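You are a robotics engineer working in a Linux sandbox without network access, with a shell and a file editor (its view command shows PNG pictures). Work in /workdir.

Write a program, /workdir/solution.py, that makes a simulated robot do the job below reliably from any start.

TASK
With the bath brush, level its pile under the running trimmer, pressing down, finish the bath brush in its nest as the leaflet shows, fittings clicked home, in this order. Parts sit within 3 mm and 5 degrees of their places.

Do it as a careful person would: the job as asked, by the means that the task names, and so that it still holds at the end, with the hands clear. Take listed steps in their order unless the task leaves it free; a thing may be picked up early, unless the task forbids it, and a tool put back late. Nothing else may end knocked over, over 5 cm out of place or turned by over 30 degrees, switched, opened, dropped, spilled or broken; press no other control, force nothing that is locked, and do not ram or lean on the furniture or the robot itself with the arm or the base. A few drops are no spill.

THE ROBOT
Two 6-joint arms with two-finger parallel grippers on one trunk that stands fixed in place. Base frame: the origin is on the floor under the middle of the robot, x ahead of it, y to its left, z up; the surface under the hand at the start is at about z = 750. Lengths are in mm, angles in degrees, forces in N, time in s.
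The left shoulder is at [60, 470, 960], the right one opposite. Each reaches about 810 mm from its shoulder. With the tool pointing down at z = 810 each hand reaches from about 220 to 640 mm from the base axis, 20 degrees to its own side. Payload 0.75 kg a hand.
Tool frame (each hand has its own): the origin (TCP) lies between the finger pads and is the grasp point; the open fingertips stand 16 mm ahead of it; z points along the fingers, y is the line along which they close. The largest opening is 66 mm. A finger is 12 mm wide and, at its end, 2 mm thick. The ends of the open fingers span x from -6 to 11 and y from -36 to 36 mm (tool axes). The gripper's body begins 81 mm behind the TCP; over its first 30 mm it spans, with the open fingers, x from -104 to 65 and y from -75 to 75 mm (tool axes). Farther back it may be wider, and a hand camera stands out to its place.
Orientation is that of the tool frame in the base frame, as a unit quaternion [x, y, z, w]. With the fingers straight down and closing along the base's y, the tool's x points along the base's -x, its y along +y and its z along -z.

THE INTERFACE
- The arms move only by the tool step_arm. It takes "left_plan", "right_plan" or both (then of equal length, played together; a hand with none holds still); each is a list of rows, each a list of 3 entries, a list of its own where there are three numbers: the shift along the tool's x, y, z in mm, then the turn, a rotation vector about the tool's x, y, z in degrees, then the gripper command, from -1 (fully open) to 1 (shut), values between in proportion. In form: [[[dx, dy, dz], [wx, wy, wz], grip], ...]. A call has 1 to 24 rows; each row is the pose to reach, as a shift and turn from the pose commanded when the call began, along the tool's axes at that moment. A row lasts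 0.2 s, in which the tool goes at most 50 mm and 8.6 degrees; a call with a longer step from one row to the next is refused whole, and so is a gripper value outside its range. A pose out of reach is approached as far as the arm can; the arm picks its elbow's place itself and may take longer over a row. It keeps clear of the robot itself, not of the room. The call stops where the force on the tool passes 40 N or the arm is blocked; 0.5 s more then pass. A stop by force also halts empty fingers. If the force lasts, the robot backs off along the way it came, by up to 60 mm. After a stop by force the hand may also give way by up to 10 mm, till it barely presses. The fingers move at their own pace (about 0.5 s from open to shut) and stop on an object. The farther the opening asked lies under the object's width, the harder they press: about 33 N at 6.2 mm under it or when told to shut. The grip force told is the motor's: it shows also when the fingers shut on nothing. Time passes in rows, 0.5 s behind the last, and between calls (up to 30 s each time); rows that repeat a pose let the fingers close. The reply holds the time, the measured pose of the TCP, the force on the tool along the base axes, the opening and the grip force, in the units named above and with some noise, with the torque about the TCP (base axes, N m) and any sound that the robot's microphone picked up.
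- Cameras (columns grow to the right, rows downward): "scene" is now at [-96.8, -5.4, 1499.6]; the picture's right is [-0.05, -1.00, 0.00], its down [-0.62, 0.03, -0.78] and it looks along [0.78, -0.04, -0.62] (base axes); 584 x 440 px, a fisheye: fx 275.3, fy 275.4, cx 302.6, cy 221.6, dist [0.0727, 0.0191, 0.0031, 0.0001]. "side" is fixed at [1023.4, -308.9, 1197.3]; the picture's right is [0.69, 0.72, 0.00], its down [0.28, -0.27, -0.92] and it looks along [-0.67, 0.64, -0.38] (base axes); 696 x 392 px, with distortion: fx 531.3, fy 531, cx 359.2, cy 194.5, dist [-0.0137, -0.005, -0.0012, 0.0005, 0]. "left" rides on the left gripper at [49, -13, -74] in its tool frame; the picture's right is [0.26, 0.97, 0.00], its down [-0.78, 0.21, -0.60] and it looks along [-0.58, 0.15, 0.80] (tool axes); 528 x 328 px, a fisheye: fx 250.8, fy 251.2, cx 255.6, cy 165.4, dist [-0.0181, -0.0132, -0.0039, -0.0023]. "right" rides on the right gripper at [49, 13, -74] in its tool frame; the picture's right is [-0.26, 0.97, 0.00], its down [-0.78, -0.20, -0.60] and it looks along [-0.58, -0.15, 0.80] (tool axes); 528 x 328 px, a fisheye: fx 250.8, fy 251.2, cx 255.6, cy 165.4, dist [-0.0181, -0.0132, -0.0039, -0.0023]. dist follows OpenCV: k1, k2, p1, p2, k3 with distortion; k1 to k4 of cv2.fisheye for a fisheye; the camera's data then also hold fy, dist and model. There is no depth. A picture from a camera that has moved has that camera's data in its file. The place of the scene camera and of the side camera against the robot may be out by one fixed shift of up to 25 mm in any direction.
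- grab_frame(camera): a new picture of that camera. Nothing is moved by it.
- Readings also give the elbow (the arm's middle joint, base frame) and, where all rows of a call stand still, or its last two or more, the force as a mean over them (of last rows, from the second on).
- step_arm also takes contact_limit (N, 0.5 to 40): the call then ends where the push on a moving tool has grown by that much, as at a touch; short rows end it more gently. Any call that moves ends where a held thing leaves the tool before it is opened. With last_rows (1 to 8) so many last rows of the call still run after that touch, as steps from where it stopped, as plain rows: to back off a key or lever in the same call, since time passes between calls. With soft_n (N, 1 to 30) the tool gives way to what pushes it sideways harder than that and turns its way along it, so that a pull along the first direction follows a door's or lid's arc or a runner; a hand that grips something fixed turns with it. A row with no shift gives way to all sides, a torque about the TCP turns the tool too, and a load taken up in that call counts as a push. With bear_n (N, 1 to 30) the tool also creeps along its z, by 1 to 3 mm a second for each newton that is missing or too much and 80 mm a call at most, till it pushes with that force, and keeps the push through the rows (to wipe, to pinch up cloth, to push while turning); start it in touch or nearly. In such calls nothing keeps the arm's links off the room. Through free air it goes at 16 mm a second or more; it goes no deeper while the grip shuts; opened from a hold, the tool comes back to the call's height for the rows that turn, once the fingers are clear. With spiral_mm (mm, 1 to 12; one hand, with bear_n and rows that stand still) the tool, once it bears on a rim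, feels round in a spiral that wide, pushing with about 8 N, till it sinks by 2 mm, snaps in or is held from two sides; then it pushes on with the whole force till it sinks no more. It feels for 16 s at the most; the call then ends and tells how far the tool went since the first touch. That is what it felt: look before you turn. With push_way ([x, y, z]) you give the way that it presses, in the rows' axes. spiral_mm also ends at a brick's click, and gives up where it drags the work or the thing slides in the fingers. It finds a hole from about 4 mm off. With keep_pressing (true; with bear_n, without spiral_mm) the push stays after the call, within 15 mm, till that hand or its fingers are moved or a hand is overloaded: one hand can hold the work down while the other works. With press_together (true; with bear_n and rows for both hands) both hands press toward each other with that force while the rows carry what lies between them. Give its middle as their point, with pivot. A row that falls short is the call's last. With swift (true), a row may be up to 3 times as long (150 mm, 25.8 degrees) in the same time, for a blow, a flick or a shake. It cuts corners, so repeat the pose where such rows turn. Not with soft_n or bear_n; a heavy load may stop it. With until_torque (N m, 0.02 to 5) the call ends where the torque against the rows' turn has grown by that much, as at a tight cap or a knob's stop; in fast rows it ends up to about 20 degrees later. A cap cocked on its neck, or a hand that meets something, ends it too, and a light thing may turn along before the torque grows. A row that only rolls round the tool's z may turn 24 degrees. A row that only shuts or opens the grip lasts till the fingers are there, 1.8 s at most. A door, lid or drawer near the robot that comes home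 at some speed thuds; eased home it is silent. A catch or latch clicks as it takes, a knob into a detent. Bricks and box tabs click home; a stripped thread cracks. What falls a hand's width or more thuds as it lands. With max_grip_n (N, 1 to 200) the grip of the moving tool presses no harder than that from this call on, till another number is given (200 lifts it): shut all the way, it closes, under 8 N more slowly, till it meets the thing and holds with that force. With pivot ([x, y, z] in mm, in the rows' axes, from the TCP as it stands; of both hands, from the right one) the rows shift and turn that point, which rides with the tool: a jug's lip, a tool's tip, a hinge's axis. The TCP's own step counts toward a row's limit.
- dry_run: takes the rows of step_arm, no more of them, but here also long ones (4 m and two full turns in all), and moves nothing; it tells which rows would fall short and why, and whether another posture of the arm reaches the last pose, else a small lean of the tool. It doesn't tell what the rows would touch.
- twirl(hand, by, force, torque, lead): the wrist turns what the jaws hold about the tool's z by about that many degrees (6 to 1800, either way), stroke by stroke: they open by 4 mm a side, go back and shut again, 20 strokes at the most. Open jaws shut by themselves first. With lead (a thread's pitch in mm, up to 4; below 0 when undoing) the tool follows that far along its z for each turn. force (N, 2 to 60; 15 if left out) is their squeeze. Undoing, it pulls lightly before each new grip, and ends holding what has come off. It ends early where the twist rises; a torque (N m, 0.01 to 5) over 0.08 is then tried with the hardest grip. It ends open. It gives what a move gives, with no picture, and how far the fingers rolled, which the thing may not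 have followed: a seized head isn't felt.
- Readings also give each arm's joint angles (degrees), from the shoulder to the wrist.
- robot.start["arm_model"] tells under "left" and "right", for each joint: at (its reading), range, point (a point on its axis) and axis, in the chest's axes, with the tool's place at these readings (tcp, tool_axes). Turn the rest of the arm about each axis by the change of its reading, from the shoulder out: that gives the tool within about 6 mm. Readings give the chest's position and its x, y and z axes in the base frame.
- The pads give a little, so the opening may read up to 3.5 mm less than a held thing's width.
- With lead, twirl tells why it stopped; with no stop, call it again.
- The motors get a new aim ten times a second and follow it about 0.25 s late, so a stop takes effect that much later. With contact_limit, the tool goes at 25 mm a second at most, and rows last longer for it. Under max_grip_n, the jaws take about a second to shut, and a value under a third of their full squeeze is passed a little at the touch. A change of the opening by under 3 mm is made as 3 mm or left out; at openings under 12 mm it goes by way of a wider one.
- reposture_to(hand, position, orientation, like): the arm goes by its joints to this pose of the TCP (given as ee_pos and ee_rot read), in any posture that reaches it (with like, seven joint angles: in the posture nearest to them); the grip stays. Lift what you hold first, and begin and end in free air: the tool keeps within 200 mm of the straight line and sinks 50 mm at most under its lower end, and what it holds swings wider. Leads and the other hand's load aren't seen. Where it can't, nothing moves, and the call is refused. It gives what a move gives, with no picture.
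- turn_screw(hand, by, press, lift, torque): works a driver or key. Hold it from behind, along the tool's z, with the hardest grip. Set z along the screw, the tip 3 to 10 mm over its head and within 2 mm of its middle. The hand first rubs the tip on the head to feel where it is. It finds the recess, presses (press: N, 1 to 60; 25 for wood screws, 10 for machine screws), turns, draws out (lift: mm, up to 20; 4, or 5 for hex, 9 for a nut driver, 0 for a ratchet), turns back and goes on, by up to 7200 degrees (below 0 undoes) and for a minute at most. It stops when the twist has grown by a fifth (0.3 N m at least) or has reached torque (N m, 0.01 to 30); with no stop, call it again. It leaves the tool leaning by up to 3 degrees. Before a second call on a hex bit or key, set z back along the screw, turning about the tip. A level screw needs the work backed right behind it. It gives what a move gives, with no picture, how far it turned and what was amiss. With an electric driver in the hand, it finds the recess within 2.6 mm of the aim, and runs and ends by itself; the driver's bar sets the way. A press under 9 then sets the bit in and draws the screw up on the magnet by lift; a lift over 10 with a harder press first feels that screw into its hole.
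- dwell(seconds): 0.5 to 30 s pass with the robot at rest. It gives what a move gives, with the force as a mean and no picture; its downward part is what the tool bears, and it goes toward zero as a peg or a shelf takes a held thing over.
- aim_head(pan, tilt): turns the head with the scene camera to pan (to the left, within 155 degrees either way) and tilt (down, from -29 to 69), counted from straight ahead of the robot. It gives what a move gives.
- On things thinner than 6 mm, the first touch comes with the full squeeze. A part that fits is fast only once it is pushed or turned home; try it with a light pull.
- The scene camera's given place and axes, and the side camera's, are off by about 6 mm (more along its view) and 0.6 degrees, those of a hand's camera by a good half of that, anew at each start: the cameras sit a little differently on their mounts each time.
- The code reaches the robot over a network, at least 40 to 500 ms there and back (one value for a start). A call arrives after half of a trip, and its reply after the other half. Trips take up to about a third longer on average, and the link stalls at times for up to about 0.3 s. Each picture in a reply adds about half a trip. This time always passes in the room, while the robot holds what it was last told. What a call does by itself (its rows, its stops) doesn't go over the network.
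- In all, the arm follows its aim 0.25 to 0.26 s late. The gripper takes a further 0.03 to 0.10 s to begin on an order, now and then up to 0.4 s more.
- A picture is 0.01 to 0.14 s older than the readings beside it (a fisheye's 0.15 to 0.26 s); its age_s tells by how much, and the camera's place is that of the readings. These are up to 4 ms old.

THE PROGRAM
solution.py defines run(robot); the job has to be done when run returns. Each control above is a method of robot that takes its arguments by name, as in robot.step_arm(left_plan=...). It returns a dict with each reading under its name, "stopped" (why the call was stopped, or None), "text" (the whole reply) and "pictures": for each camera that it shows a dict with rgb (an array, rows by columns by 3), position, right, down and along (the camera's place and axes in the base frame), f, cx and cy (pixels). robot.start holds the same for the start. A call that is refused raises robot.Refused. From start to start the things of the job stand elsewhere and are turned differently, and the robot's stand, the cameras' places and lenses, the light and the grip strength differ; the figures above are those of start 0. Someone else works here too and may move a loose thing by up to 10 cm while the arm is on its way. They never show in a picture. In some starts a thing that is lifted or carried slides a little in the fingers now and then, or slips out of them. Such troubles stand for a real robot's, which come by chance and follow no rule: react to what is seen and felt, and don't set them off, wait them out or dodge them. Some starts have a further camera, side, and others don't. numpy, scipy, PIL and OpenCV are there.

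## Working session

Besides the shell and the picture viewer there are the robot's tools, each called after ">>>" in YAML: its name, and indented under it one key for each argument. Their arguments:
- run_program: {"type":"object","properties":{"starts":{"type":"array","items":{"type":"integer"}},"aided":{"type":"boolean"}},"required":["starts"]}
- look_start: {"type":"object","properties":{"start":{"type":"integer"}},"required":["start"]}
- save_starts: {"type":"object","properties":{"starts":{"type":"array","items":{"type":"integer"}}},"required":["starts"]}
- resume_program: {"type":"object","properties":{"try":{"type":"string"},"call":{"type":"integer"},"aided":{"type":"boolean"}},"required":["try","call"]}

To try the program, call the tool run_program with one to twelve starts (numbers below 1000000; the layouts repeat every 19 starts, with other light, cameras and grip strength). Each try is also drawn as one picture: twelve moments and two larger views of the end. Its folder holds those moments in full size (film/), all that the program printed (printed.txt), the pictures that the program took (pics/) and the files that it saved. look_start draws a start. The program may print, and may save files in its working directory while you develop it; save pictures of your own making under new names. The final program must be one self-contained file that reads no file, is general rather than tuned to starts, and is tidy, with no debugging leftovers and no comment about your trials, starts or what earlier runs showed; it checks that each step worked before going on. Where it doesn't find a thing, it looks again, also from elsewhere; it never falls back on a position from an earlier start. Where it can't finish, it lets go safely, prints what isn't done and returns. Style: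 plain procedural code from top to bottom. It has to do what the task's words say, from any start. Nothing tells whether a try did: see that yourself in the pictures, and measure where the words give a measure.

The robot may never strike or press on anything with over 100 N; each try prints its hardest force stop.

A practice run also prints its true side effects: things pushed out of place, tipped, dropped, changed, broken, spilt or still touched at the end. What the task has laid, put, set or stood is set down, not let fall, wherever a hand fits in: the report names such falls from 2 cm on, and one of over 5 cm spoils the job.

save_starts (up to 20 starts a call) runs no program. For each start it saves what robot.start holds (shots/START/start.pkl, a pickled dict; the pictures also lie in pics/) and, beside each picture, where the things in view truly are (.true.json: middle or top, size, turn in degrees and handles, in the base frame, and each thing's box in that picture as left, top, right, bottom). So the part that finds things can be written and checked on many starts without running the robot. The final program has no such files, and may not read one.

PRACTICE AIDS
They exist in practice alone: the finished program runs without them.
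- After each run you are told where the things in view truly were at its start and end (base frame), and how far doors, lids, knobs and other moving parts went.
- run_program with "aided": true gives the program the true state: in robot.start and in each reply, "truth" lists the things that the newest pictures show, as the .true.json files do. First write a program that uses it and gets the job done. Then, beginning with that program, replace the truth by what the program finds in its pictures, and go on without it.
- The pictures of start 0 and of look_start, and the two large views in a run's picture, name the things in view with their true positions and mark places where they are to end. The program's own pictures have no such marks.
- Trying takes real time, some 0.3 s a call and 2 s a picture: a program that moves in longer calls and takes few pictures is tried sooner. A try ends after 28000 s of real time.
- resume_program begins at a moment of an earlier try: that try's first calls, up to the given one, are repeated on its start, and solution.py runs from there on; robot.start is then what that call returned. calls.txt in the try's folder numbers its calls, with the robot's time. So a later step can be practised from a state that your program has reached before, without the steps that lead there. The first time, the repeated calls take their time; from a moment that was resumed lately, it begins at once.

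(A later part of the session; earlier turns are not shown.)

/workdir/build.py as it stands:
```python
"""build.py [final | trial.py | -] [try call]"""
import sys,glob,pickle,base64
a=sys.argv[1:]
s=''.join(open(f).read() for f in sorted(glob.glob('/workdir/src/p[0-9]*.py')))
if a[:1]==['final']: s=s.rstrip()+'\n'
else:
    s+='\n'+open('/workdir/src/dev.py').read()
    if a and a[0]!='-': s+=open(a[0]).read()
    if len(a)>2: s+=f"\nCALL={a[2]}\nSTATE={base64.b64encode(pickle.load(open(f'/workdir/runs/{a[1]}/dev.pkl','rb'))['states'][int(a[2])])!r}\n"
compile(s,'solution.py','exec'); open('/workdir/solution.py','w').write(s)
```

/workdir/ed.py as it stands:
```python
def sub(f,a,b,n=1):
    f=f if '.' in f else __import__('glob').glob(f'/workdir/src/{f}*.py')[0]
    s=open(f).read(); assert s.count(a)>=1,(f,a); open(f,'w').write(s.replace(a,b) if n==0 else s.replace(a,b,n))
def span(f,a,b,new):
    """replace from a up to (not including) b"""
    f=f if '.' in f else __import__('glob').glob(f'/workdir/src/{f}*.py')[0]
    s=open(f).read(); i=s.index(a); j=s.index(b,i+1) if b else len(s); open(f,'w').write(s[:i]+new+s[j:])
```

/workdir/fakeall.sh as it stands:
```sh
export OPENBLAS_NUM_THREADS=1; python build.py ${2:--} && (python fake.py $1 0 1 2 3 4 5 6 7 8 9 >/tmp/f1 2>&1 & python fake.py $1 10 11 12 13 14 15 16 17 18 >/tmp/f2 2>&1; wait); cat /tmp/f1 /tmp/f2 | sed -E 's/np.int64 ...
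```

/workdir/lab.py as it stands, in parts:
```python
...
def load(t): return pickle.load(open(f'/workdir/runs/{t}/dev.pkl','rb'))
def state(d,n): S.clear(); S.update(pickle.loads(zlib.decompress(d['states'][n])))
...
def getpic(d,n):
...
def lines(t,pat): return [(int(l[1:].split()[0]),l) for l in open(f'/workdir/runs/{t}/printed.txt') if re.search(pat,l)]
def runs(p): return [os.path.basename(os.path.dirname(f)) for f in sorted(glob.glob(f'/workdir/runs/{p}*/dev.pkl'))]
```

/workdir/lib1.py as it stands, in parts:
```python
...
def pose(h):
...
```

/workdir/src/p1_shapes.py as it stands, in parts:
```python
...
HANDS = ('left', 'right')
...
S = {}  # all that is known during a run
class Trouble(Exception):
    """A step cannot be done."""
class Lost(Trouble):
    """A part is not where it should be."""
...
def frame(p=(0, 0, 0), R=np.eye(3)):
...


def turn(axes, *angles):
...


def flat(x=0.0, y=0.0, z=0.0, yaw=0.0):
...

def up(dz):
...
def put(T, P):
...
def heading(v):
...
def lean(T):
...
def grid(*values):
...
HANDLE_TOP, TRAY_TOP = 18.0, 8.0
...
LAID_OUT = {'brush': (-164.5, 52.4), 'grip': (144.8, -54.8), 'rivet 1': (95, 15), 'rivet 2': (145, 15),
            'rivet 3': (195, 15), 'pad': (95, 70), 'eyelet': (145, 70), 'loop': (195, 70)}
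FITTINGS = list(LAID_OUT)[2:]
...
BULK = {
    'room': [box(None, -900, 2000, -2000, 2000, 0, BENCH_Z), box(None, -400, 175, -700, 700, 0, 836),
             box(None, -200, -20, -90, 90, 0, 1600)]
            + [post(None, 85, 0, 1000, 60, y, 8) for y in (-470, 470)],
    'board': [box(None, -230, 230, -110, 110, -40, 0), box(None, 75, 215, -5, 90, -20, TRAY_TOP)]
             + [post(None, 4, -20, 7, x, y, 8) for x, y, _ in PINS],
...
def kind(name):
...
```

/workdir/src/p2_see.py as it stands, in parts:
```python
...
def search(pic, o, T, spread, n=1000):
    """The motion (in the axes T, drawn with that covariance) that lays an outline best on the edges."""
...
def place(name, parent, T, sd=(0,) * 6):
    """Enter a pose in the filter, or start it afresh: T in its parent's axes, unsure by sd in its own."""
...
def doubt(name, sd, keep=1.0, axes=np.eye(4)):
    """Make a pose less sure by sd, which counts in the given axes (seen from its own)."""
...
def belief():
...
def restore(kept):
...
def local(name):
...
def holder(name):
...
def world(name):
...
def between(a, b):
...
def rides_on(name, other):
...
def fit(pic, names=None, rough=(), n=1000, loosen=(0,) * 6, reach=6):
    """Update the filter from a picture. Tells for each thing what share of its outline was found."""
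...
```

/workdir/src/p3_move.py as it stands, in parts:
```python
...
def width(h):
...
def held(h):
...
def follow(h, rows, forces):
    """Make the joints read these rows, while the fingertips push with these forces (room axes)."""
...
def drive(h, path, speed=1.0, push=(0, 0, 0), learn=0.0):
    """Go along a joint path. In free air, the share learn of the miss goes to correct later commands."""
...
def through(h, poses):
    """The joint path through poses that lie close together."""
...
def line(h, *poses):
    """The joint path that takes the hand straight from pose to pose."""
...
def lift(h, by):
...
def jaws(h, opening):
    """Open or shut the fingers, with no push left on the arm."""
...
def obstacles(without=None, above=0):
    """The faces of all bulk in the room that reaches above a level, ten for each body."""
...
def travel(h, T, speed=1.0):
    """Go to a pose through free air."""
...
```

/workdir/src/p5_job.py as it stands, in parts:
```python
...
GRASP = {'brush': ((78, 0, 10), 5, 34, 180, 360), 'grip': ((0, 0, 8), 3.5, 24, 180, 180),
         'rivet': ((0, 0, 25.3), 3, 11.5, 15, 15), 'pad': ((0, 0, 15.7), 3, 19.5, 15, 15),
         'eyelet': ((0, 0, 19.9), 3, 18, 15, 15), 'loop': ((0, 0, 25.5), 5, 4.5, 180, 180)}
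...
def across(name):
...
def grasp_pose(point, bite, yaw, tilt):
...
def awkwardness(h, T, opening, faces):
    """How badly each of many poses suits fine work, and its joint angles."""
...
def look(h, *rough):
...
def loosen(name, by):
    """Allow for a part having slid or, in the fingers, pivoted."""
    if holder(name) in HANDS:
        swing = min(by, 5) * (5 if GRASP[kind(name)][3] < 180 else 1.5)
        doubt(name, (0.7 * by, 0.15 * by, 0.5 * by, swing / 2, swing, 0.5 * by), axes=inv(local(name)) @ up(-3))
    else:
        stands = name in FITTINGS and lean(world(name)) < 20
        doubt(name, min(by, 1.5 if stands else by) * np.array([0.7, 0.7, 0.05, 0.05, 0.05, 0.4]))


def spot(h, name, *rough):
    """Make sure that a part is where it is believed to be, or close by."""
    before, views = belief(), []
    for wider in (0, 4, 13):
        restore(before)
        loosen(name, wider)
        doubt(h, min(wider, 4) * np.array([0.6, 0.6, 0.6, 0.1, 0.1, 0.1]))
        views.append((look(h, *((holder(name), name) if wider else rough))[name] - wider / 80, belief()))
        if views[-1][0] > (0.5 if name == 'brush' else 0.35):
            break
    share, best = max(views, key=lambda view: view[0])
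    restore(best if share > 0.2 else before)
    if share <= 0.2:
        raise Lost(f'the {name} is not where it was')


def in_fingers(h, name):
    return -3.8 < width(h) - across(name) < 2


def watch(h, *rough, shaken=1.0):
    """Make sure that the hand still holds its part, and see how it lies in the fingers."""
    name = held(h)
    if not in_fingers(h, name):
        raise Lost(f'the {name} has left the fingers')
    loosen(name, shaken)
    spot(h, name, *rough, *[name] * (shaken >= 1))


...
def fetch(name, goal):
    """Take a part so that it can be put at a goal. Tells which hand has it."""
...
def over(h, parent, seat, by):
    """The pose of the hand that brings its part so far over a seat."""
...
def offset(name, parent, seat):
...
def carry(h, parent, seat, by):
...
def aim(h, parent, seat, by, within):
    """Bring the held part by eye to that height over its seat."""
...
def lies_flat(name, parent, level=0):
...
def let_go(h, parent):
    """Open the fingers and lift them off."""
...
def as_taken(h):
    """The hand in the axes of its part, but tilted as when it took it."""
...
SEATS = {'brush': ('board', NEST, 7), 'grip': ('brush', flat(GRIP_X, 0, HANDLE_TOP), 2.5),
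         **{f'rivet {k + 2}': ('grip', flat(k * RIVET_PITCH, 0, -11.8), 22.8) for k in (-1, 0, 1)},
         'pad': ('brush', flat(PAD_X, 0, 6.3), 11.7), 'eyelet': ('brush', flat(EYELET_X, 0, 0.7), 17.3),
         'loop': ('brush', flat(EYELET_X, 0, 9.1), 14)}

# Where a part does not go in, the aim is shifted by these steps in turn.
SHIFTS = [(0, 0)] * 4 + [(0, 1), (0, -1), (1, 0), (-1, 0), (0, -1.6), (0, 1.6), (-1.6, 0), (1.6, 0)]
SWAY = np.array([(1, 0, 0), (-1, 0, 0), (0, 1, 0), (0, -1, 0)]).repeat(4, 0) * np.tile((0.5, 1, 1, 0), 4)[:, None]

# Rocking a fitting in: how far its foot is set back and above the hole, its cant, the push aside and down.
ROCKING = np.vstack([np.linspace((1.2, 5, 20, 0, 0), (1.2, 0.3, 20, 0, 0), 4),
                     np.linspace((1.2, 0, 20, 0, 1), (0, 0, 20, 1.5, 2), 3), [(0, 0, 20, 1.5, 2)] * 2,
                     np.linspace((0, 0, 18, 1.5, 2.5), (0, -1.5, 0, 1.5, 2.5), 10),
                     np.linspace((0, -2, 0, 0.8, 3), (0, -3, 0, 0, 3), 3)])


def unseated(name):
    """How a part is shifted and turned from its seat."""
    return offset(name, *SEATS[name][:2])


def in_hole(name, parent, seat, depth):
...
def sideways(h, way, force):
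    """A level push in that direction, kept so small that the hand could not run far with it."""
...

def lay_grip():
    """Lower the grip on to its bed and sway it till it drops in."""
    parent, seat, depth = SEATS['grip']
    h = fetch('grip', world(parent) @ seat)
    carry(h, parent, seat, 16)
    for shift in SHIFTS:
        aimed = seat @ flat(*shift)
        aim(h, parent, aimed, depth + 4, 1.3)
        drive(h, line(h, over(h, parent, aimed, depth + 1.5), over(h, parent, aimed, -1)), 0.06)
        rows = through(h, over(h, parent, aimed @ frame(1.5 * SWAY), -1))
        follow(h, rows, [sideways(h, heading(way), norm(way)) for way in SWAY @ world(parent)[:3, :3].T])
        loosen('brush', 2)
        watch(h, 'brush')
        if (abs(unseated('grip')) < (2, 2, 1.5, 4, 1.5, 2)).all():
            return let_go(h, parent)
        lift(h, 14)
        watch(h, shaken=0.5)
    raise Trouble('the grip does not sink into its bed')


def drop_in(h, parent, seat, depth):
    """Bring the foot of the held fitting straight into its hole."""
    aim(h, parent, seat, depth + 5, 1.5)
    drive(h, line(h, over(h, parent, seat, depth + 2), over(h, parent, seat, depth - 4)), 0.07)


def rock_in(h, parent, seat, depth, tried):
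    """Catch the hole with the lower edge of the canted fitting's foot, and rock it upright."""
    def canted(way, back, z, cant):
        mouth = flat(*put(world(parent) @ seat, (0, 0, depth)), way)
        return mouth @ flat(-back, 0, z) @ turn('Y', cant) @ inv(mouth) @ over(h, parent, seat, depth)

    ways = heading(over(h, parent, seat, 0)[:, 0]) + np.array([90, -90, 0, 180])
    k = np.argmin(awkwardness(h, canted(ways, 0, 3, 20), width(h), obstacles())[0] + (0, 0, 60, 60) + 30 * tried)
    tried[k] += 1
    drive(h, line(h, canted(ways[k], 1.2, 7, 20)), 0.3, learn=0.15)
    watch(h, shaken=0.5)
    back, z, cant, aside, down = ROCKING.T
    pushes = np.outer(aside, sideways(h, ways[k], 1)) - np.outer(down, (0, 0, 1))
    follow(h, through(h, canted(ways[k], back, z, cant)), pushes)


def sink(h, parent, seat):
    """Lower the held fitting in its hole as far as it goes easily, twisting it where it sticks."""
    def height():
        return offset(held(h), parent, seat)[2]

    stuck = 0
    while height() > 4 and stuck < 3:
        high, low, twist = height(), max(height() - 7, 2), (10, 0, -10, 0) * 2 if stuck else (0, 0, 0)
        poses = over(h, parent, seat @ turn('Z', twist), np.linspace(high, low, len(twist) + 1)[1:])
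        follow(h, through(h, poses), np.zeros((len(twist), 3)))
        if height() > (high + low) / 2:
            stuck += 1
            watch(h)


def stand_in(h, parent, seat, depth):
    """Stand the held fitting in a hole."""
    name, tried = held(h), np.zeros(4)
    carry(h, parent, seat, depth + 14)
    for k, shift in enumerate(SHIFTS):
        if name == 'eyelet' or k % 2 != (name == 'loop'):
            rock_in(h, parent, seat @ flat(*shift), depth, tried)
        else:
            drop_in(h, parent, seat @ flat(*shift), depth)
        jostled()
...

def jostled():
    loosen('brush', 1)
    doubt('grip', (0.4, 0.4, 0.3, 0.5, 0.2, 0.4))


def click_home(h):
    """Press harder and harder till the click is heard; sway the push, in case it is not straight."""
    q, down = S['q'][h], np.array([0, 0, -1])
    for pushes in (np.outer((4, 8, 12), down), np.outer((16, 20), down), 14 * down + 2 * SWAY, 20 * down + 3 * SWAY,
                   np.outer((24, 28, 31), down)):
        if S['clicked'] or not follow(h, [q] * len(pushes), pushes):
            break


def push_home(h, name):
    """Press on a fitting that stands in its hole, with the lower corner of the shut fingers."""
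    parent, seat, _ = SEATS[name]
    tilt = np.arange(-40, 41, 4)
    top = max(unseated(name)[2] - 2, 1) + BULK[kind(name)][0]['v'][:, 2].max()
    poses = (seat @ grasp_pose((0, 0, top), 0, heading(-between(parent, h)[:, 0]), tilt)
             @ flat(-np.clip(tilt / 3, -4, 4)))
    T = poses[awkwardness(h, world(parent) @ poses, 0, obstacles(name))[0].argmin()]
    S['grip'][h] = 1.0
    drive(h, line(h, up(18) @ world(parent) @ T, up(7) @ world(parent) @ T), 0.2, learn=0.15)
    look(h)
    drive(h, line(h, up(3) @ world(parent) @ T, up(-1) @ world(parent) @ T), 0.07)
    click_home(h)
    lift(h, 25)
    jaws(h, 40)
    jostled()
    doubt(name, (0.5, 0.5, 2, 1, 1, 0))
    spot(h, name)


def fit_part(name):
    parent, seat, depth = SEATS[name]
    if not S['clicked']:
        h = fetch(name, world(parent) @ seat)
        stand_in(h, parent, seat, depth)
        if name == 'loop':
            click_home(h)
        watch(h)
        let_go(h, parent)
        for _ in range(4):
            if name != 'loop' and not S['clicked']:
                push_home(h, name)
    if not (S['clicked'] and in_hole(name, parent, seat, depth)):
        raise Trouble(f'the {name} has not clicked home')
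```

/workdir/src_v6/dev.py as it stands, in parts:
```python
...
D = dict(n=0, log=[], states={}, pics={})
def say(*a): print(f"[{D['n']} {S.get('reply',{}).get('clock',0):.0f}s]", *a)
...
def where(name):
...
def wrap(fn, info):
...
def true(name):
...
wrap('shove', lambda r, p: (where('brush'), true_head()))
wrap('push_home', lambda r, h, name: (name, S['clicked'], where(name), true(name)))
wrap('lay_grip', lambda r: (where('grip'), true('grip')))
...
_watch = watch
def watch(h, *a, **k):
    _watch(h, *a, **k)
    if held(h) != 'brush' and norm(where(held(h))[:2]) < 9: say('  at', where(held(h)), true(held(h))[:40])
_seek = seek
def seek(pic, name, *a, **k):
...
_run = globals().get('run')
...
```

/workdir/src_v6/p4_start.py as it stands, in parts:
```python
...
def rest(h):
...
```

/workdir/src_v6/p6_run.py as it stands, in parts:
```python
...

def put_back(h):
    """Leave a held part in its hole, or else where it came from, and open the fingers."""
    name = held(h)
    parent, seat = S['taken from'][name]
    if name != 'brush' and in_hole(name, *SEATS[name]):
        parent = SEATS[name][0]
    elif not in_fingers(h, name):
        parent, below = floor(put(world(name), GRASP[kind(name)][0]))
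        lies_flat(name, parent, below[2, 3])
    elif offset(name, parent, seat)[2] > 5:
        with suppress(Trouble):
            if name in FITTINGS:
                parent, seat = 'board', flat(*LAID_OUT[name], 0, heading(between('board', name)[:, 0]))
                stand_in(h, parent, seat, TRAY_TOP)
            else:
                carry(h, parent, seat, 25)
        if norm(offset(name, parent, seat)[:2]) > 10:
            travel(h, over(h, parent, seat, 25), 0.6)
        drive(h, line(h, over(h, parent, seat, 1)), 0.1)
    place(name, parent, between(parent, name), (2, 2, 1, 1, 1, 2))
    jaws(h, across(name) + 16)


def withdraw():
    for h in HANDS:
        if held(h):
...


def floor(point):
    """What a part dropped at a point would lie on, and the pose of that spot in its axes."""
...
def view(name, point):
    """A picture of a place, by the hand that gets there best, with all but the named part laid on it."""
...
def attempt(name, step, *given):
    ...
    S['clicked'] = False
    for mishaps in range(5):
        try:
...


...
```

```bash
cd /workdir; for r in runs/065*; do echo -n "${r: -3} $(ls -lrt --time-style=+%H:%M $r/fit*.jpg | awk '{print $6}' | sed -n '1p;$p' | tr '\n' ' ')| "; done; echo; cat > st2.py <<'E'
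import pickle,numpy as np,re
np.set_printoptions(precision=1,suppress=True,linewidth=220)
R=pickle.load(open('/tmp/rows.pkl','rb'))
for name in ('rivet','pad','eyelet','loop'):
  for how in 'dr':
    I=[r for r in R if r['name']==name and r['how']==how and r['ok'] and r['inby']>3 and (how=='d' or abs(r['o'][0,4])>12)]
    if len(I)>3: p=np.array([r['o'][2,5]-r['o'][1,5] for r in I]); print(name,how,len(I),'piv change %.1f +- %.1f'%(p.mean(),p.std()),'pre',np.mean([r['o'][0,0] for r in I]).round(1),'end',np.mean([r['o'][1,0] for r in I]).round(1))
E
python st2.py; grep -n "def carry" -A8 src/p5_job.py | head -12
```

```text
304 18:06 19:20 | 305 18:00 18:39 | 306 18:03 18:42 | 307 18:03 19:02 | 308 18:05 18:42 | 309 18:05 19:17 | 310 18:03 18:38 | 311 18:00 18:29 | 312 18:00 18:48 | 313 18:00 18:40 | 314 18:05 18:43 | 315 18:03 18:31 | 
rivet d 66 piv change -0.9 +- 1.4 pre 0.1 end 0.5
rivet r 17 piv change 0.8 +- 2.1 pre 0.0 end 2.9
pad d 16 piv change 0.3 +- 0.7 pre -0.3 end -0.2
pad r 6 piv change -0.1 +- 0.2 pre -1.0 end 0.8
eyelet r 25 piv change 1.8 +- 1.5 pre -0.8 end 1.4
loop r 23 piv change -0.2 +- 0.2 pre -0.4 end 0.8
146:def carry(h, parent, seat, by):
147-    lift(h, 22)
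148-    watch(h)
149-    travel(h, over(h, parent, seat, by), 0.6)
150-    watch(h, 'trimmer' if parent == 'trimmer' else 'board')
151-
152-
153-def aim(h, parent, seat, by, within):
154-    """Bring the held part by eye to that height over its seat."""
--
241:def carrying_grasp(seat):
242-    """A grasp from behind that is within reach at a seat on the trimmer's table, and its turning place."""
```

```bash
cd /workdir && cat > bs.py <<'E'
exec(open('lab.py').read())
v=[]
for t in runs('065')+runs('061')+runs('060'):
    last=None
    for n,l in lines(t,'look|> carry (grip|riv|pad|eye|loop)'):
        if 'look' in l: last=l
        else:
            m=re.search(r'bh([\d.]+)',last); v.append((float(m[1]) if m else 0,t[-3:],n,l.split()[4]))
v.sort(); print(len(v),[x for x in v if x[1] not in('304',)][:14])
d=load('065_start304')
for unsure in (0,4,8):
    state(d,415 if not unsure else 416); h,p=getpic(d,416); doubt(h,unsure*np.array([1,1,1,.15,.15,.15])); r=fit(p,rough=['board']); print(unsure,{k:round(x,2) for k,x in r.items() if x},unseated('loop'))
E
python bs.py
```

```text
224 [(0.12, '293', 300, 'rivet'), (0.33, '307', 493, 'eyelet'), (0.46, '309', 501, 'grip'), (0.55, '308', 346, 'pad'), (0.57, '307', 366, 'pad'), (0.61, '273', 277, 'rivet'), (0.63, '300', 360, 'rivet'), (0.64, '297', 261, 'rivet'), (0.64, '310', 588, 'pad'), (0.66, '298', 378, 'eyelet'), (0.66, '300', 390, 'rivet'), (0.69, '272', 331, 'pad'), (0.7, '289', 353, 'pad'), (0.71, '298', 349, 'pad')]
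0 {'left finger -': np.float64(0.56), 'left finger +': np.float64(0.75), 'board': np.float64(0.35), 'brush': np.float64(0.02), 'grip': np.float64(0.41), 'eyelet': np.float64(0.14), 'loop': np.float64(0.4)} [ 8.09 -1.75 24.88 -0.39  0.56 -0.68]
4 {'left finger -': np.float64(0.5), 'left finger +': np.float64(0.75), 'board': np.float64(0.65), 'brush': np.float64(0.65), 'grip': np.float64(0.5), 'eyelet': np.float64(0.35), 'loop': np.float64(0.42)} [21.59  0.88 25.77  0.1  -0.91  0.8 ]
8 {'left finger -': np.float64(0.5), 'left finger +': np.float64(0.75), 'board': np.float64(0.82), 'brush': np.float64(0.68), 'grip': np.float64(0.5), 'eyelet': np.float64(0.36), 'loop': np.float64(0.42)} [22.55  1.1  26.4   0.   -0.89  1.  ]
```

```bash
cd /workdir && cat > /tmp/e.py <<'E'
from ed import *
span('p5','def spot(','def in_fingers(','''def spot(h, name, *rough):
    """Make sure that a part is where it is believed to be, or close by. Tells how well each thing shows."""
    before, views = belief(), []
    for wider in (0, 4, 13):
        restore(before)
        loosen(name, wider)
        doubt(h, min(wider, 6) * np.array([0.6, 0.6, 0.6, 0.1, 0.1, 0.1]))
        shares = look(h, *((holder(name), name) if wider else rough))
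        views.append((shares[name] - wider / 80, shares, belief()))
        if views[-1][0] > (0.5 if name == 'brush' else 0.35):
            break
    share, shares, best = max(views, key=lambda view: view[0])
    restore(best if share > 0.2 else before)
    if share <= 0.2:
        raise Lost(f'the {name} is not where it was')
    return shares


''')
sub('p5',"    spot(h, name, *rough, *[name] * (shaken >= 1))","    return spot(h, name, *rough, *[name] * (shaken >= 1))")
sub('p5','''        swing = min(by, 5) *''','''        by = min(by, 6) if name in FITTINGS else by
        swing = min(by, 5) *''')
span('p5','def carry(','def aim(','''def carry(h, parent, seat, by):
    """Bring the held part that high over a seat, and make sure of the brush if the seat is on it."""
    lift(h, 22)
    watch(h)
    travel(h, over(h, parent, seat, by), 0.6)
    for unsure in (0, 4, 8):
        doubt(h, unsure * np.array([1, 1, 1, 0.15, 0.15, 0.15]))
        shares = watch(h, 'trimmer' if parent == 'trimmer' else 'board')
        if not rides_on(parent, 'brush') or shares['brush'] > 0.45 - unsure / 60:
            return
    raise Lost('the brush is not where it was')


''')
span('p5','# Where a part does not go in','def unseated(','''# Where a part does not go in, the aim is shifted by these steps in turn.
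SHIFTS = [(0, 0)] * 3 + [(0, 1), (0, -1), (1, 0), (-1, 0), (0, 0), (0, -1.6), (0, 1.6), (-1.6, 0), (1.6, 0)]
SWAY = np.array([(0, 1, 0), (0, -1, 0), (1, 0, 0), (-1, 0, 0)]).repeat(4, 0) * np.tile((0.5, 1, 1, 0), 4)[:, None]

# Rocking a fitting in: how far its foot is set back and has sunk, its cant, and the push aside.
ROCKING = np.vstack([np.linspace((1.5, 0, 20, 0), (0, 0.5, 20, 1.5), 4), [(0, 0.5, 20, 1.5)] * 2,
                     np.linspace((0, 0.5, 18, 1.5), (0, 1.5, 0, 1.5), 12),
                     np.linspace((0, 1.5, 0, 0.8), (0, 2.5, 0, 0), 3)])
FLAT_FOOTED = ('pad', 'eyelet')  # these stand by themselves


''')
span('p5','def lay_grip(','def drop_in(','''def lay_grip():
    """Lower the grip on to its bed and sway it till it drops in; now and then take a fresh hold."""
    parent, seat, depth = SEATS['grip']
    sway = np.vstack([0.6 * SWAY, SWAY])
    for k, shift in enumerate(SHIFTS):
        h, aimed = fetch('grip', world(parent) @ seat), seat @ flat(*shift)
        carry(h, parent, seat, 16)
        aim(h, parent, aimed, depth + 4, 1.3)
        drive(h, line(h, over(h, parent, aimed, depth + 1.5), over(h, parent, aimed, 0)), 0.06)
        rows = through(h, over(h, parent, aimed @ frame(1.5 * sway), min(unseated('grip')[2], depth) - 1))
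        ways = sway @ world(parent)[:3, :3].T
        follow(h, rows, [sideways(h, heading(way), norm(way)) - (0, 0, 2) for way in ways])
        loosen('brush', 2)
        watch(h, 'brush')
        if (abs(unseated('grip')) < (2, 2, 1.5, 4, 1.5 + 0.15 * k, 2)).all():
            return let_go(h, parent)
        if k % 3 == 1:
            let_go(h, parent)
    raise Trouble('the grip does not sink into its bed')


''')
span('p5','def rock_in(','def jostled(','''def rock_in(h, parent, seat, depth, tried):
    """Catch the hole with the lower edge of the canted fitting's foot, and rock it upright."""
    def canted(way, back, z, cant):
        mouth = flat(*put(world(parent) @ seat, (0, 0, depth)), way)
        return beside @ mouth @ flat(-back, 0, z) @ turn('Y', cant) @ inv(mouth) @ over(h, parent, seat, depth)

    ahead = heading(over(h, parent, seat, 0)[:, 0])
    # Along the camera's view the aim is least sure, so it differs from try to try.
    shift = (0, -1, 1, -0.5, 0.5)[int(tried.sum()) % 5] - 0.8 * (held(h) == 'eyelet')
    beside, ways = frame(put(turn('Z', ahead), (shift, 0, 0))), ahead + np.array([90, -90, 0, 180])
    k = np.argmin(awkwardness(h, canted(ways, 0, 3, 20), width(h), obstacles())[0] + (0, 0, 90, 90) + 20 * tried)
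    tried[k] += 1
    drive(h, line(h, canted(ways[k], 1.5, 7, 20)), 0.3, learn=0.15)
    watch(h, shaken=0.5)
    drive(h, line(h, canted(ways[k], 1.5, 2, 20), canted(ways[k], 1.5, -1, 20)), 0.05)
    touch = min(offset(held(h), parent, seat)[2] - depth, 1)
    back, sunk, cant, aside = ROCKING.T
    pushes = np.outer(aside, sideways(h, ways[k], 1)) - (0, 0, 3)
    follow(h, through(h, canted(ways[k], back, touch - sunk, cant)), pushes)


def sink(h, parent, seat, depth):
    """Lower the held fitting in its hole. Where it sticks, twist it; half way in, also ease it and try aside."""
    def height():
        return offset(held(h), parent, seat)[2]

    if parent == 'grip':
        parent, seat = 'brush', SEATS['grip'][1] @ seat
    stuck = 0
    while height() > 4 and stuck < (8 if 8 < height() < depth - 6 else 2):
        high, twist = height(), (10, 0, -10, 0) * 2 if stuck else (0, 0, 0)
        low = max(high - np.clip(depth - high + 2, 4, 6), 2)
        heights = np.linspace(high, low, len(twist) + 1)[1:]
        if stuck > 1:
            heights += (4, 4.5, 5, 4, 3, 2, 1, 0)
        poses = over(h, parent, seat @ flat(*SHIFTS[stuck]) @ turn('Z', twist), heights)
        follow(h, through(h, poses), np.zeros((len(twist), 3)))
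        if height() > high - 0.4 * (high - low):
            stuck += 1
            jostled()
            watch(h)


def stand_in(h, parent, seat, depth):
    """Stand the held fitting in a hole. Rocking the first rivet would tip the loose grip."""
    name, tried = held(h), np.zeros(4)
    carry(h, parent, seat, depth + 14)
    for k, shift in enumerate(SHIFTS):
        if {'eyelet': True, 'loop': k % 3 < 2, 'rivet 1': k % 4 == 3}.get(name, k % 2):
            rock_in(h, parent, seat, depth, tried)
        else:
            drop_in(h, parent, seat @ flat(*shift), depth)
        jostled()
        watch(h)
        off = offset(name, parent, seat)
        if norm(off[:2]) < 10 and off[2] < depth - 2:
            sink(h, parent, seat, depth)
        if in_hole(name, parent, seat, depth):
            return
        height = offset(name, parent, seat)[2]
        lift(h, depth + 14 - height)
        watch(h)
        if name == 'rivet 1' and height < depth - 8:
            raise Trouble('the holes of the grip and the brush are not in line')
        if lean(local(name) @ as_taken(h)) > (10 if name in FLAT_FOOTED else 30):
            raise Trouble(f'the {name} has turned in the fingers')
    raise Trouble(f'the {name} does not go into its hole')


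''')
span('p5','def push_home(','def fit_part(','''def pressing_pose(h, name):
    """The cost of the best pose to press on a fitting with the lower corner of the shut fingers, and that pose."""
    parent, seat, _ = SEATS[name]
    yaw, tilt = grid(heading(-between(parent, h)[:, 0]) + np.arange(0, 360, 45), range(-40, 41, 4))
    top = max(unseated(name)[2] - 2, 1) + BULK[kind(name)][0]['v'][:, 2].max()
    poses = seat @ grasp_pose((0, 0, top), 0, yaw, tilt) @ flat(-np.clip(tilt / 3, -4, 4))
    cost, q = awkwardness(h, world(parent) @ poses, 0, obstacles(name))
    cost += abs(q - S['q'][h]).max(1) / 4
    return cost.min(), poses[cost.argmin()]


def push_home(name, tried):
    """Press on a fitting that stands in its hole, with the hand that can do so most squarely."""
    parent, options = SEATS[name][0], {h: pressing_pose(h, name) for h in HANDS}
    h = min(HANDS, key=lambda h: options[h][0] + 15 * tried.count(h))
    T = options[h][1]
    tried.append(h)
    if norm(between(name, h)[:3, 3]) > 80:
        rest(HANDS[h == 'left'])
        travel(h, up(35) @ world(parent) @ T)
        spot(h, name, 'board')
    S['grip'][h] = 1.0
    drive(h, line(h, up(18) @ world(parent) @ T, up(7) @ world(parent) @ T), 0.2, learn=0.15)
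    look(h)
    drive(h, line(h, up(3) @ world(parent) @ T, up(-1) @ world(parent) @ T), 0.07)
    click_home(h)
    lift(h, 25)
    jaws(h, 40)
    jostled()
    doubt(name, (0.5, 0.5, 2, 1, 1, 0))
    spot(h, name)


''')
sub('p5','''        for _ in range(4):
            if name != 'loop' and not S['clicked']:
                push_home(h, name)
''','''        tried = []
        while name != 'loop' and not S['clicked'] and len(tried) < 4:
            push_home(name, tried)
''')
sub('p5',"14 * down + 2 * SWAY, 20 * down + 3 * SWAY,","16 * down + 2.5 * SWAY, 21 * down + 4 * SWAY,")
span('p6','def put_back(','def withdraw(','''def lay_aside(h):
    """Bring the held part down where it came from. Tells on what."""
    name = held(h)
    parent, seat = S['taken from'][name]
    if name in FITTINGS:
        parent, seat = 'board', flat(*LAID_OUT[name], 0, heading(between('board', name)[:, 0]))
    if name in FLAT_FOOTED:
        seat = flat(0, -27, TRAY_TOP) @ seat
    if offset(name, parent, seat)[2] > 5:
        with suppress(Trouble):
            if name in FITTINGS and name not in FLAT_FOOTED:
                stand_in(h, parent, seat, TRAY_TOP)
            else:
                carry(h, parent, seat, 25)
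        if norm(offset(name, parent, seat)[:2]) > 10:
            travel(h, over(h, parent, seat, 25), 0.6)
        drive(h, line(h, over(h, parent, seat, 0)), 0.1)
    return parent


def put_back(h):
    """Leave a held part in its hole, or else where it came from, and open the fingers."""
    name = held(h)
    if name != 'brush' and in_hole(name, *SEATS[name]):
        place(name, SEATS[name][0], between(SEATS[name][0], name), (1, 1, 1, 1, 1, 2))
    elif in_fingers(h, name):
        try:
            parent = lay_aside(h)
            place(name, parent, between(parent, name), (2, 2, 1, 1, 1, 2))
        except Trouble:
            if name == 'brush':
                raise
            # With the hand as it was at first, the part can at least be left on the board.
            seat = flat(*LAID_OUT['grip'], 0, heading(between('board', name)[:, 0]))
            travel(h, up(25) @ world('board') @ seat @ as_taken(h), 0.6)
            drive(h, line(h, world('board') @ seat @ as_taken(h)), 0.1)
    if held(h):
        parent, below = floor(put(world(name), GRASP[kind(name)][0]))
        lies_flat(name, parent, below[2, 3])
    jaws(h, across(name) + 16)


''')
E
PYTHONPATH=. python /tmp/e.py; grep -n "Lost" src/p*.py; cat fk.sh | head -20
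```

```text
src/p1_shapes.py:27:class Lost(Trouble):
src/p5_job.py:88:        raise Lost(f'the {name} is not where it was')
src/p5_job.py:100:        raise Lost(f'the {name} has left the fingers')
src/p5_job.py:124:    raise Lost(f'the {name} cannot be grasped')
src/p5_job.py:159:    raise Lost('the brush is not where it was')
bash fakeall.sh $1 $2 | cut -c1-260 | awk -v N=${N:-4} '/layout/{printf "\n%s: ",$3;n=0;next} /^\[/{n++; if(n<=N){$1=$2=$3=$4="";printf "%s |",$0}; next} {printf " %s",substr($0,1,W)}' W=${W:-260} | sed -E 's/ +/ /g; s/\[ /[/g; s/ \]/]/g' | head -${H:-20}
```

```bash
cd /workdir && cat > /tmp/e.py <<'E'
from ed import *
span('p6','def put_back(','def withdraw(','''def put_back(h):
    """Leave a held part in its hole, or else where it came from, or else low down where it is."""
    name, parent = held(h), None
    if name != 'brush' and in_hole(name, *SEATS[name]):
        parent = SEATS[name][0]
    elif in_fingers(h, name):
        with suppress(Trouble):
            parent = lay_aside(h)
    if parent:
        place(name, parent, between(parent, name), (2, 2, 1, 1, 1, 2))
    else:
        parent, below = floor(put(world(name), GRASP[kind(name)][0]))
        if in_fingers(h, name):
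            with suppress(Trouble):
                lift(h, min(30 - offset(name, parent, below)[2], 0))
        lies_flat(name, parent, below[2, 3])
    jaws(h, across(name) + 16)


''')
sub('p6','''        if norm(offset(name, parent, seat)[:2]) > 10:
''','''        watch(h)
        if norm(offset(name, parent, seat)[:2]) > 10:
''')
sub('p6','for mishaps in range(5):','for mishaps in range(7):')
sub('p1','''class Lost(Trouble):
    """A part is not where it should be."""


''','')
sub('p5','raise Lost(','raise Trouble(',0)
E
PYTHONPATH=. python /tmp/e.py; cat ed.py; sed -i "s/wrap('push_home', lambda r, h, name: (name,/wrap('push_home', lambda r, name, tried: (name,/" src/dev.py; sed -n '/^def lay_aside/,/^def put_back/p' src/p6_run.py
```

```text
def sub(f,a,b,n=1):
    f=f if '.' in f else __import__('glob').glob(f'/workdir/src/{f}*.py')[0]
    s=open(f).read(); assert s.count(a)>=1,(f,a); open(f,'w').write(s.replace(a,b) if n==0 else s.replace(a,b,n))
def span(f,a,b,new):
    """replace from a up to (not including) b"""
    f=f if '.' in f else __import__('glob').glob(f'/workdir/src/{f}*.py')[0]
    s=open(f).read(); i=s.index(a); j=s.index(b,i+1) if b else len(s); open(f,'w').write(s[:i]+new+s[j:])
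def lay_aside(h):
    """Bring the held part down where it came from. Tells on what."""
    name = held(h)
    parent, seat = S['taken from'][name]
    if name in FITTINGS:
        parent, seat = 'board', flat(*LAID_OUT[name], 0, heading(between('board', name)[:, 0]))
    if name in FLAT_FOOTED:
        seat = flat(0, -27, TRAY_TOP) @ seat
    if offset(name, parent, seat)[2] > 5:
        with suppress(Trouble):
            if name in FITTINGS and name not in FLAT_FOOTED:
                stand_in(h, parent, seat, TRAY_TOP)
            else:
                carry(h, parent, seat, 25)
        watch(h)
        if norm(offset(name, parent, seat)[:2]) > 10:
            travel(h, over(h, parent, seat, 25), 0.6)
        drive(h, line(h, over(h, parent, seat, 0)), 0.1)
    return parent


def put_back(h):
```

```bash
cd /workdir && cat > /tmp/e.py <<'E'
from ed import *
sub('p6','''        watch(h)
        if norm(offset(name, parent, seat)[:2]) > 10:
''','''        if norm(offset(name, parent, seat)[:2]) > 10:
''')
sub('p6',"    if offset(name, parent, seat)[2] > 5:","    if abs(offset(name, parent, seat)[2]) > 5:")
E
PYTHONPATH=. python /tmp/e.py; cat fakeall.sh; cat > xq.py <<'E'
_fit_part = fit_part
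def fit_part(name):
    parent, seat, depth = SEATS[name]
    while name == 'eyelet' and D.setdefault('reps', 0) < 2 and not S['clicked']:
        D['reps'] += 1
        h = fetch(name, world(parent) @ seat)
        stand_in(h, parent, seat, depth)
        watch(h)
        let_go(h, parent)
    _fit_part(name)
_note = note
def note(reply):
    _note(reply)
    assert reply['clock'] < 1200, 'time cap'
def trial(robot): _run(robot)
E
(N=8 W=130 bash fk.sh "push_home" xq.py 2>&1 | sed -E 's/ \[[^]]*\]//g' | cut -c1-200)
```

```text
export OPENBLAS_NUM_THREADS=1; python build.py ${2:--} && (python fake.py $1 0 1 2 3 4 5 6 7 8 9 >/tmp/f1 2>&1 & python fake.py $1 10 11 12 13 14 15 16 17 18 >/tmp/f2 2>&1; wait); cat /tmp/f1 /tmp/f2 | sed -E 's/np.int64//g; s/[()]//g; s/ +/ /g'

0: Trace File "solution.py", line 1086, in carry if not rides_onparent, 'brush' or shares['brush'] > 0.45 - unsure / 60: TypeError: ' cpu 9.9 clock 307 room
1: Trace File "solution.py", line 1086, in carry if not rides_onparent, 'brush' or shares['brush'] > 0.45 - unsure / 60: TypeError: ' cpu 10.1 clock 321 room
2: Trace File "solution.py", line 1086, in carry if not rides_onparent, 'brush' or shares['brush'] > 0.45 - unsure / 60: TypeError: ' cpu 10.0 clock 316 room
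3: Trace File "solution.py", line 1086, in carry if not rides_onparent, 'brush' or shares['brush'] > 0.45 - unsure / 60: TypeError: ' cpu 10.1 clock 324 room
4: Trace File "solution.py", line 1086, in carry if not rides_onparent, 'brush' or shares['brush'] > 0.45 - unsure / 60: TypeError: ' cpu 10.3 clock 326 room
5: Trace File "solution.py", line 1086, in carry if not rides_onparent, 'brush' or shares['brush'] > 0.45 - unsure / 60: TypeError: ' cpu 11.1 clock 351 room [87, -1, 'l', 'fore', 23, 'attempt/level_p
6: Trace File "solution.py", line 1086, in carry if not rides_onparent, 'brush' or shares['brush'] > 0.45 - unsure / 60: TypeError: ' cpu 10.2 clock 307 room
7: Trace File "solution.py", line 1086, in carry if not rides_onparent, 'brush' or shares['brush'] > 0.45 - unsure / 60: TypeError: ' cpu 11.7 clock 332 room
8: Trace File "solution.py", line 1086, in carry if not rides_onparent, 'brush' or shares['brush'] > 0.45 - unsure / 60: TypeError: ' cpu 11.1 clock 332 room
9: Trace File "solution.py", line 1086, in carry if not rides_onparent, 'brush' or shares['brush'] > 0.45 - unsure / 60: TypeError: ' cpu 10.3 clock 311 room
10: Trace File "solution.py", line 1086, in carry if not rides_onparent, 'brush' or shares['brush'] > 0.45 - unsure / 60: TypeError: ' cpu 11.0 clock 330 room
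11: Trace File "solution.py", line 1086, in carry if not rides_onparent, 'brush' or shares['brush'] > 0.45 - unsure / 60: TypeError: ' cpu 9.8 clock 302 room
12: Trace File "solution.py", line 1086, in carry if not rides_onparent, 'brush' or shares['brush'] > 0.45 - unsure / 60: TypeError: ' cpu 9.8 clock 330 room
13: Trace File "solution.py", line 1086, in carry if not rides_onparent, 'brush' or shares['brush'] > 0.45 - unsure / 60: TypeError: ' cpu 10.1 clock 309 room
14: Trace File "solution.py", line 1086, in carry if not rides_onparent, 'brush' or shares['brush'] > 0.45 - unsure / 60: TypeError: ' cpu 11.6 clock 379 room [82, 0, 'l', 'hand', 13, 'attempt/level_p
15: Trace File "solution.py", line 1086, in carry if not rides_onparent, 'brush' or shares['brush'] > 0.45 - unsure / 60: TypeError: ' cpu 9.6 clock 289 room
16: Trace File "solution.py", line 1086, in carry if not rides_onparent, 'brush' or shares['brush'] > 0.45 - unsure / 60: TypeError: ' cpu 10.5 clock 324 room
17: Trace File "solution.py", line 1086, in carry if not rides_onparent, 'brush' or shares['brush'] > 0.45 - unsure / 60: TypeError: ' cpu 11.7 clock 346 room
18: Trace File "solution.py", line 1086, in carry if not rides_onparent, 'brush' or shares['brush'] > 0.45 - unsure / 60: TypeError: ' cpu 10.9 clock 307 room
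```

```bash
cd /workdir && cat > /tmp/e.py <<'E'
from ed import *
sub('src/dev.py','''    _watch(h, *a, **k)
    if held(h) != 'brush' and norm(where(held(h))[:2]) < 9: say('  at', where(held(h)), true(held(h))[:40])
''','''    r = _watch(h, *a, **k)
    if held(h) != 'brush' and norm(where(held(h))[:2]) < 9: say('  at', where(held(h)), 'piv %.0f' % lean(local(held(h)) @ as_taken(h)), true(held(h))[:40])
    return r
''')
sub('src/dev.py',"wrap('push_home', lambda r, name, tried: (name, S['clicked'],","wrap('push_home', lambda r, name, tried: (name, S['clicked'], tried[-1][0] + '%.0f' % (180 - lean(world(tried[-1]))),")
E
PYTHONPATH=. python /tmp/e.py; grep -n "spot\|watch\|look" fake.py | cut -c1-200; (N=8 W=160 bash fk.sh "push_home" xq.py 2>&1 | sed -E 's/ \[[-0-9. ]*\]//g; s/ True//g; s/rivet /r/g' | cut -c1-220)
```

```text
30:    g['survey']=survey; g['look']=lambda h,*a,**k: dict.fromkeys(S['shown'],.9); g['see_fingers']=lambda *a: True

0: r1 l0 | r2 l0 | r3 l0 | pad l0 | eyelet l0 | cpu 14.4 clock 616 room [81, 3, 'l', 'hand', 13, 'attempt/level_pile/stroke/slide']
1: r1 l0 | r2 l0 | r3 r8 | pad l0 | eyelet r4 | cpu 14.7 clock 641 room
2: r1 l0 | r2 l0 | r3 r8 | pad l0 | eyelet r0 | cpu 14.6 clock 636 room
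3: r1 l0 | r2 l0 | r3 l0 | pad l0 | eyelet r8 | cpu 14.5 clock 639 room
4: r1 l0 | r2 l0 | r3 l0 | pad l0 | eyelet l0 | cpu 14.9 clock 653 room
5: r1 r0 | r2 r0 | r3 r0 | pad r8 | eyelet r0 | cpu 15.3 clock 641 room [87, -1, 'l', 'fore', 23, 'attempt/level_pile/stroke/slide', 83, 0, 'l', 'fore', 23, 'attempt/level_pile/stroke/slide', 84, 0, 'l', 'for
6: r1 l0 | r2 l0 | r3 l0 | pad l0 | eyelet l0 | cpu 15.5 clock 646 room
7: r1 l0 | r2 l0 | r3 r8 | pad l0 | eyelet r4 | cpu 15.9 clock 651 room
8: r1 l0 | r2 l0 | r3 r8 | pad l0 | eyelet r0 | cpu 14.7 clock 652 room
9: r1 l0 | r2 l0 | r3 l0 | pad l0 | eyelet l0 | cpu 14.3 clock 608 room
10: r1 l0 | r2 r12 | r3 r4 | pad l0 | eyelet r0 | cpu 14.9 clock 641 room
11: r1 l0 | r2 l0 | r3 l0 | pad l0 | eyelet l0 | cpu 14.2 clock 632 room
12: r1 l0 | r2 r8 | r3 r4 | pad l0 | eyelet r0 | cpu 14.6 clock 639 room
13: r1 l0 | r2 l0 | r3 l0 | pad l0 | eyelet l0 | cpu 14.0 clock 612 room
14: r1 r4 | r2 r0 | r3 r0 | pad r12 | eyelet r0 | cpu 15.8 clock 667 room [82, 0, 'l', 'hand', 13, 'attempt/level_pile/stroke/slide', 83, 0, 'l', 'hand', 13, 'attempt/level_pile/stroke/slide', 94, 0, 'l', 'hand
15: r1 l0 | r2 l0 | r3 l0 | pad l0 | eyelet l0 | cpu 13.8 clock 585 room
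16: r1 l0 | r2 l0 | r3 l0 | pad l0 | eyelet r8 | cpu 15.0 clock 639 room
17: r1 r0 | r2 r0 | r3 r0 | pad r0 | eyelet r0 | cpu 15.9 clock 655 room
18: r1 l0 | r2 l0 | r3 l0 | pad l0 | eyelet l0 | cpu 14.9 clock 606 room
```

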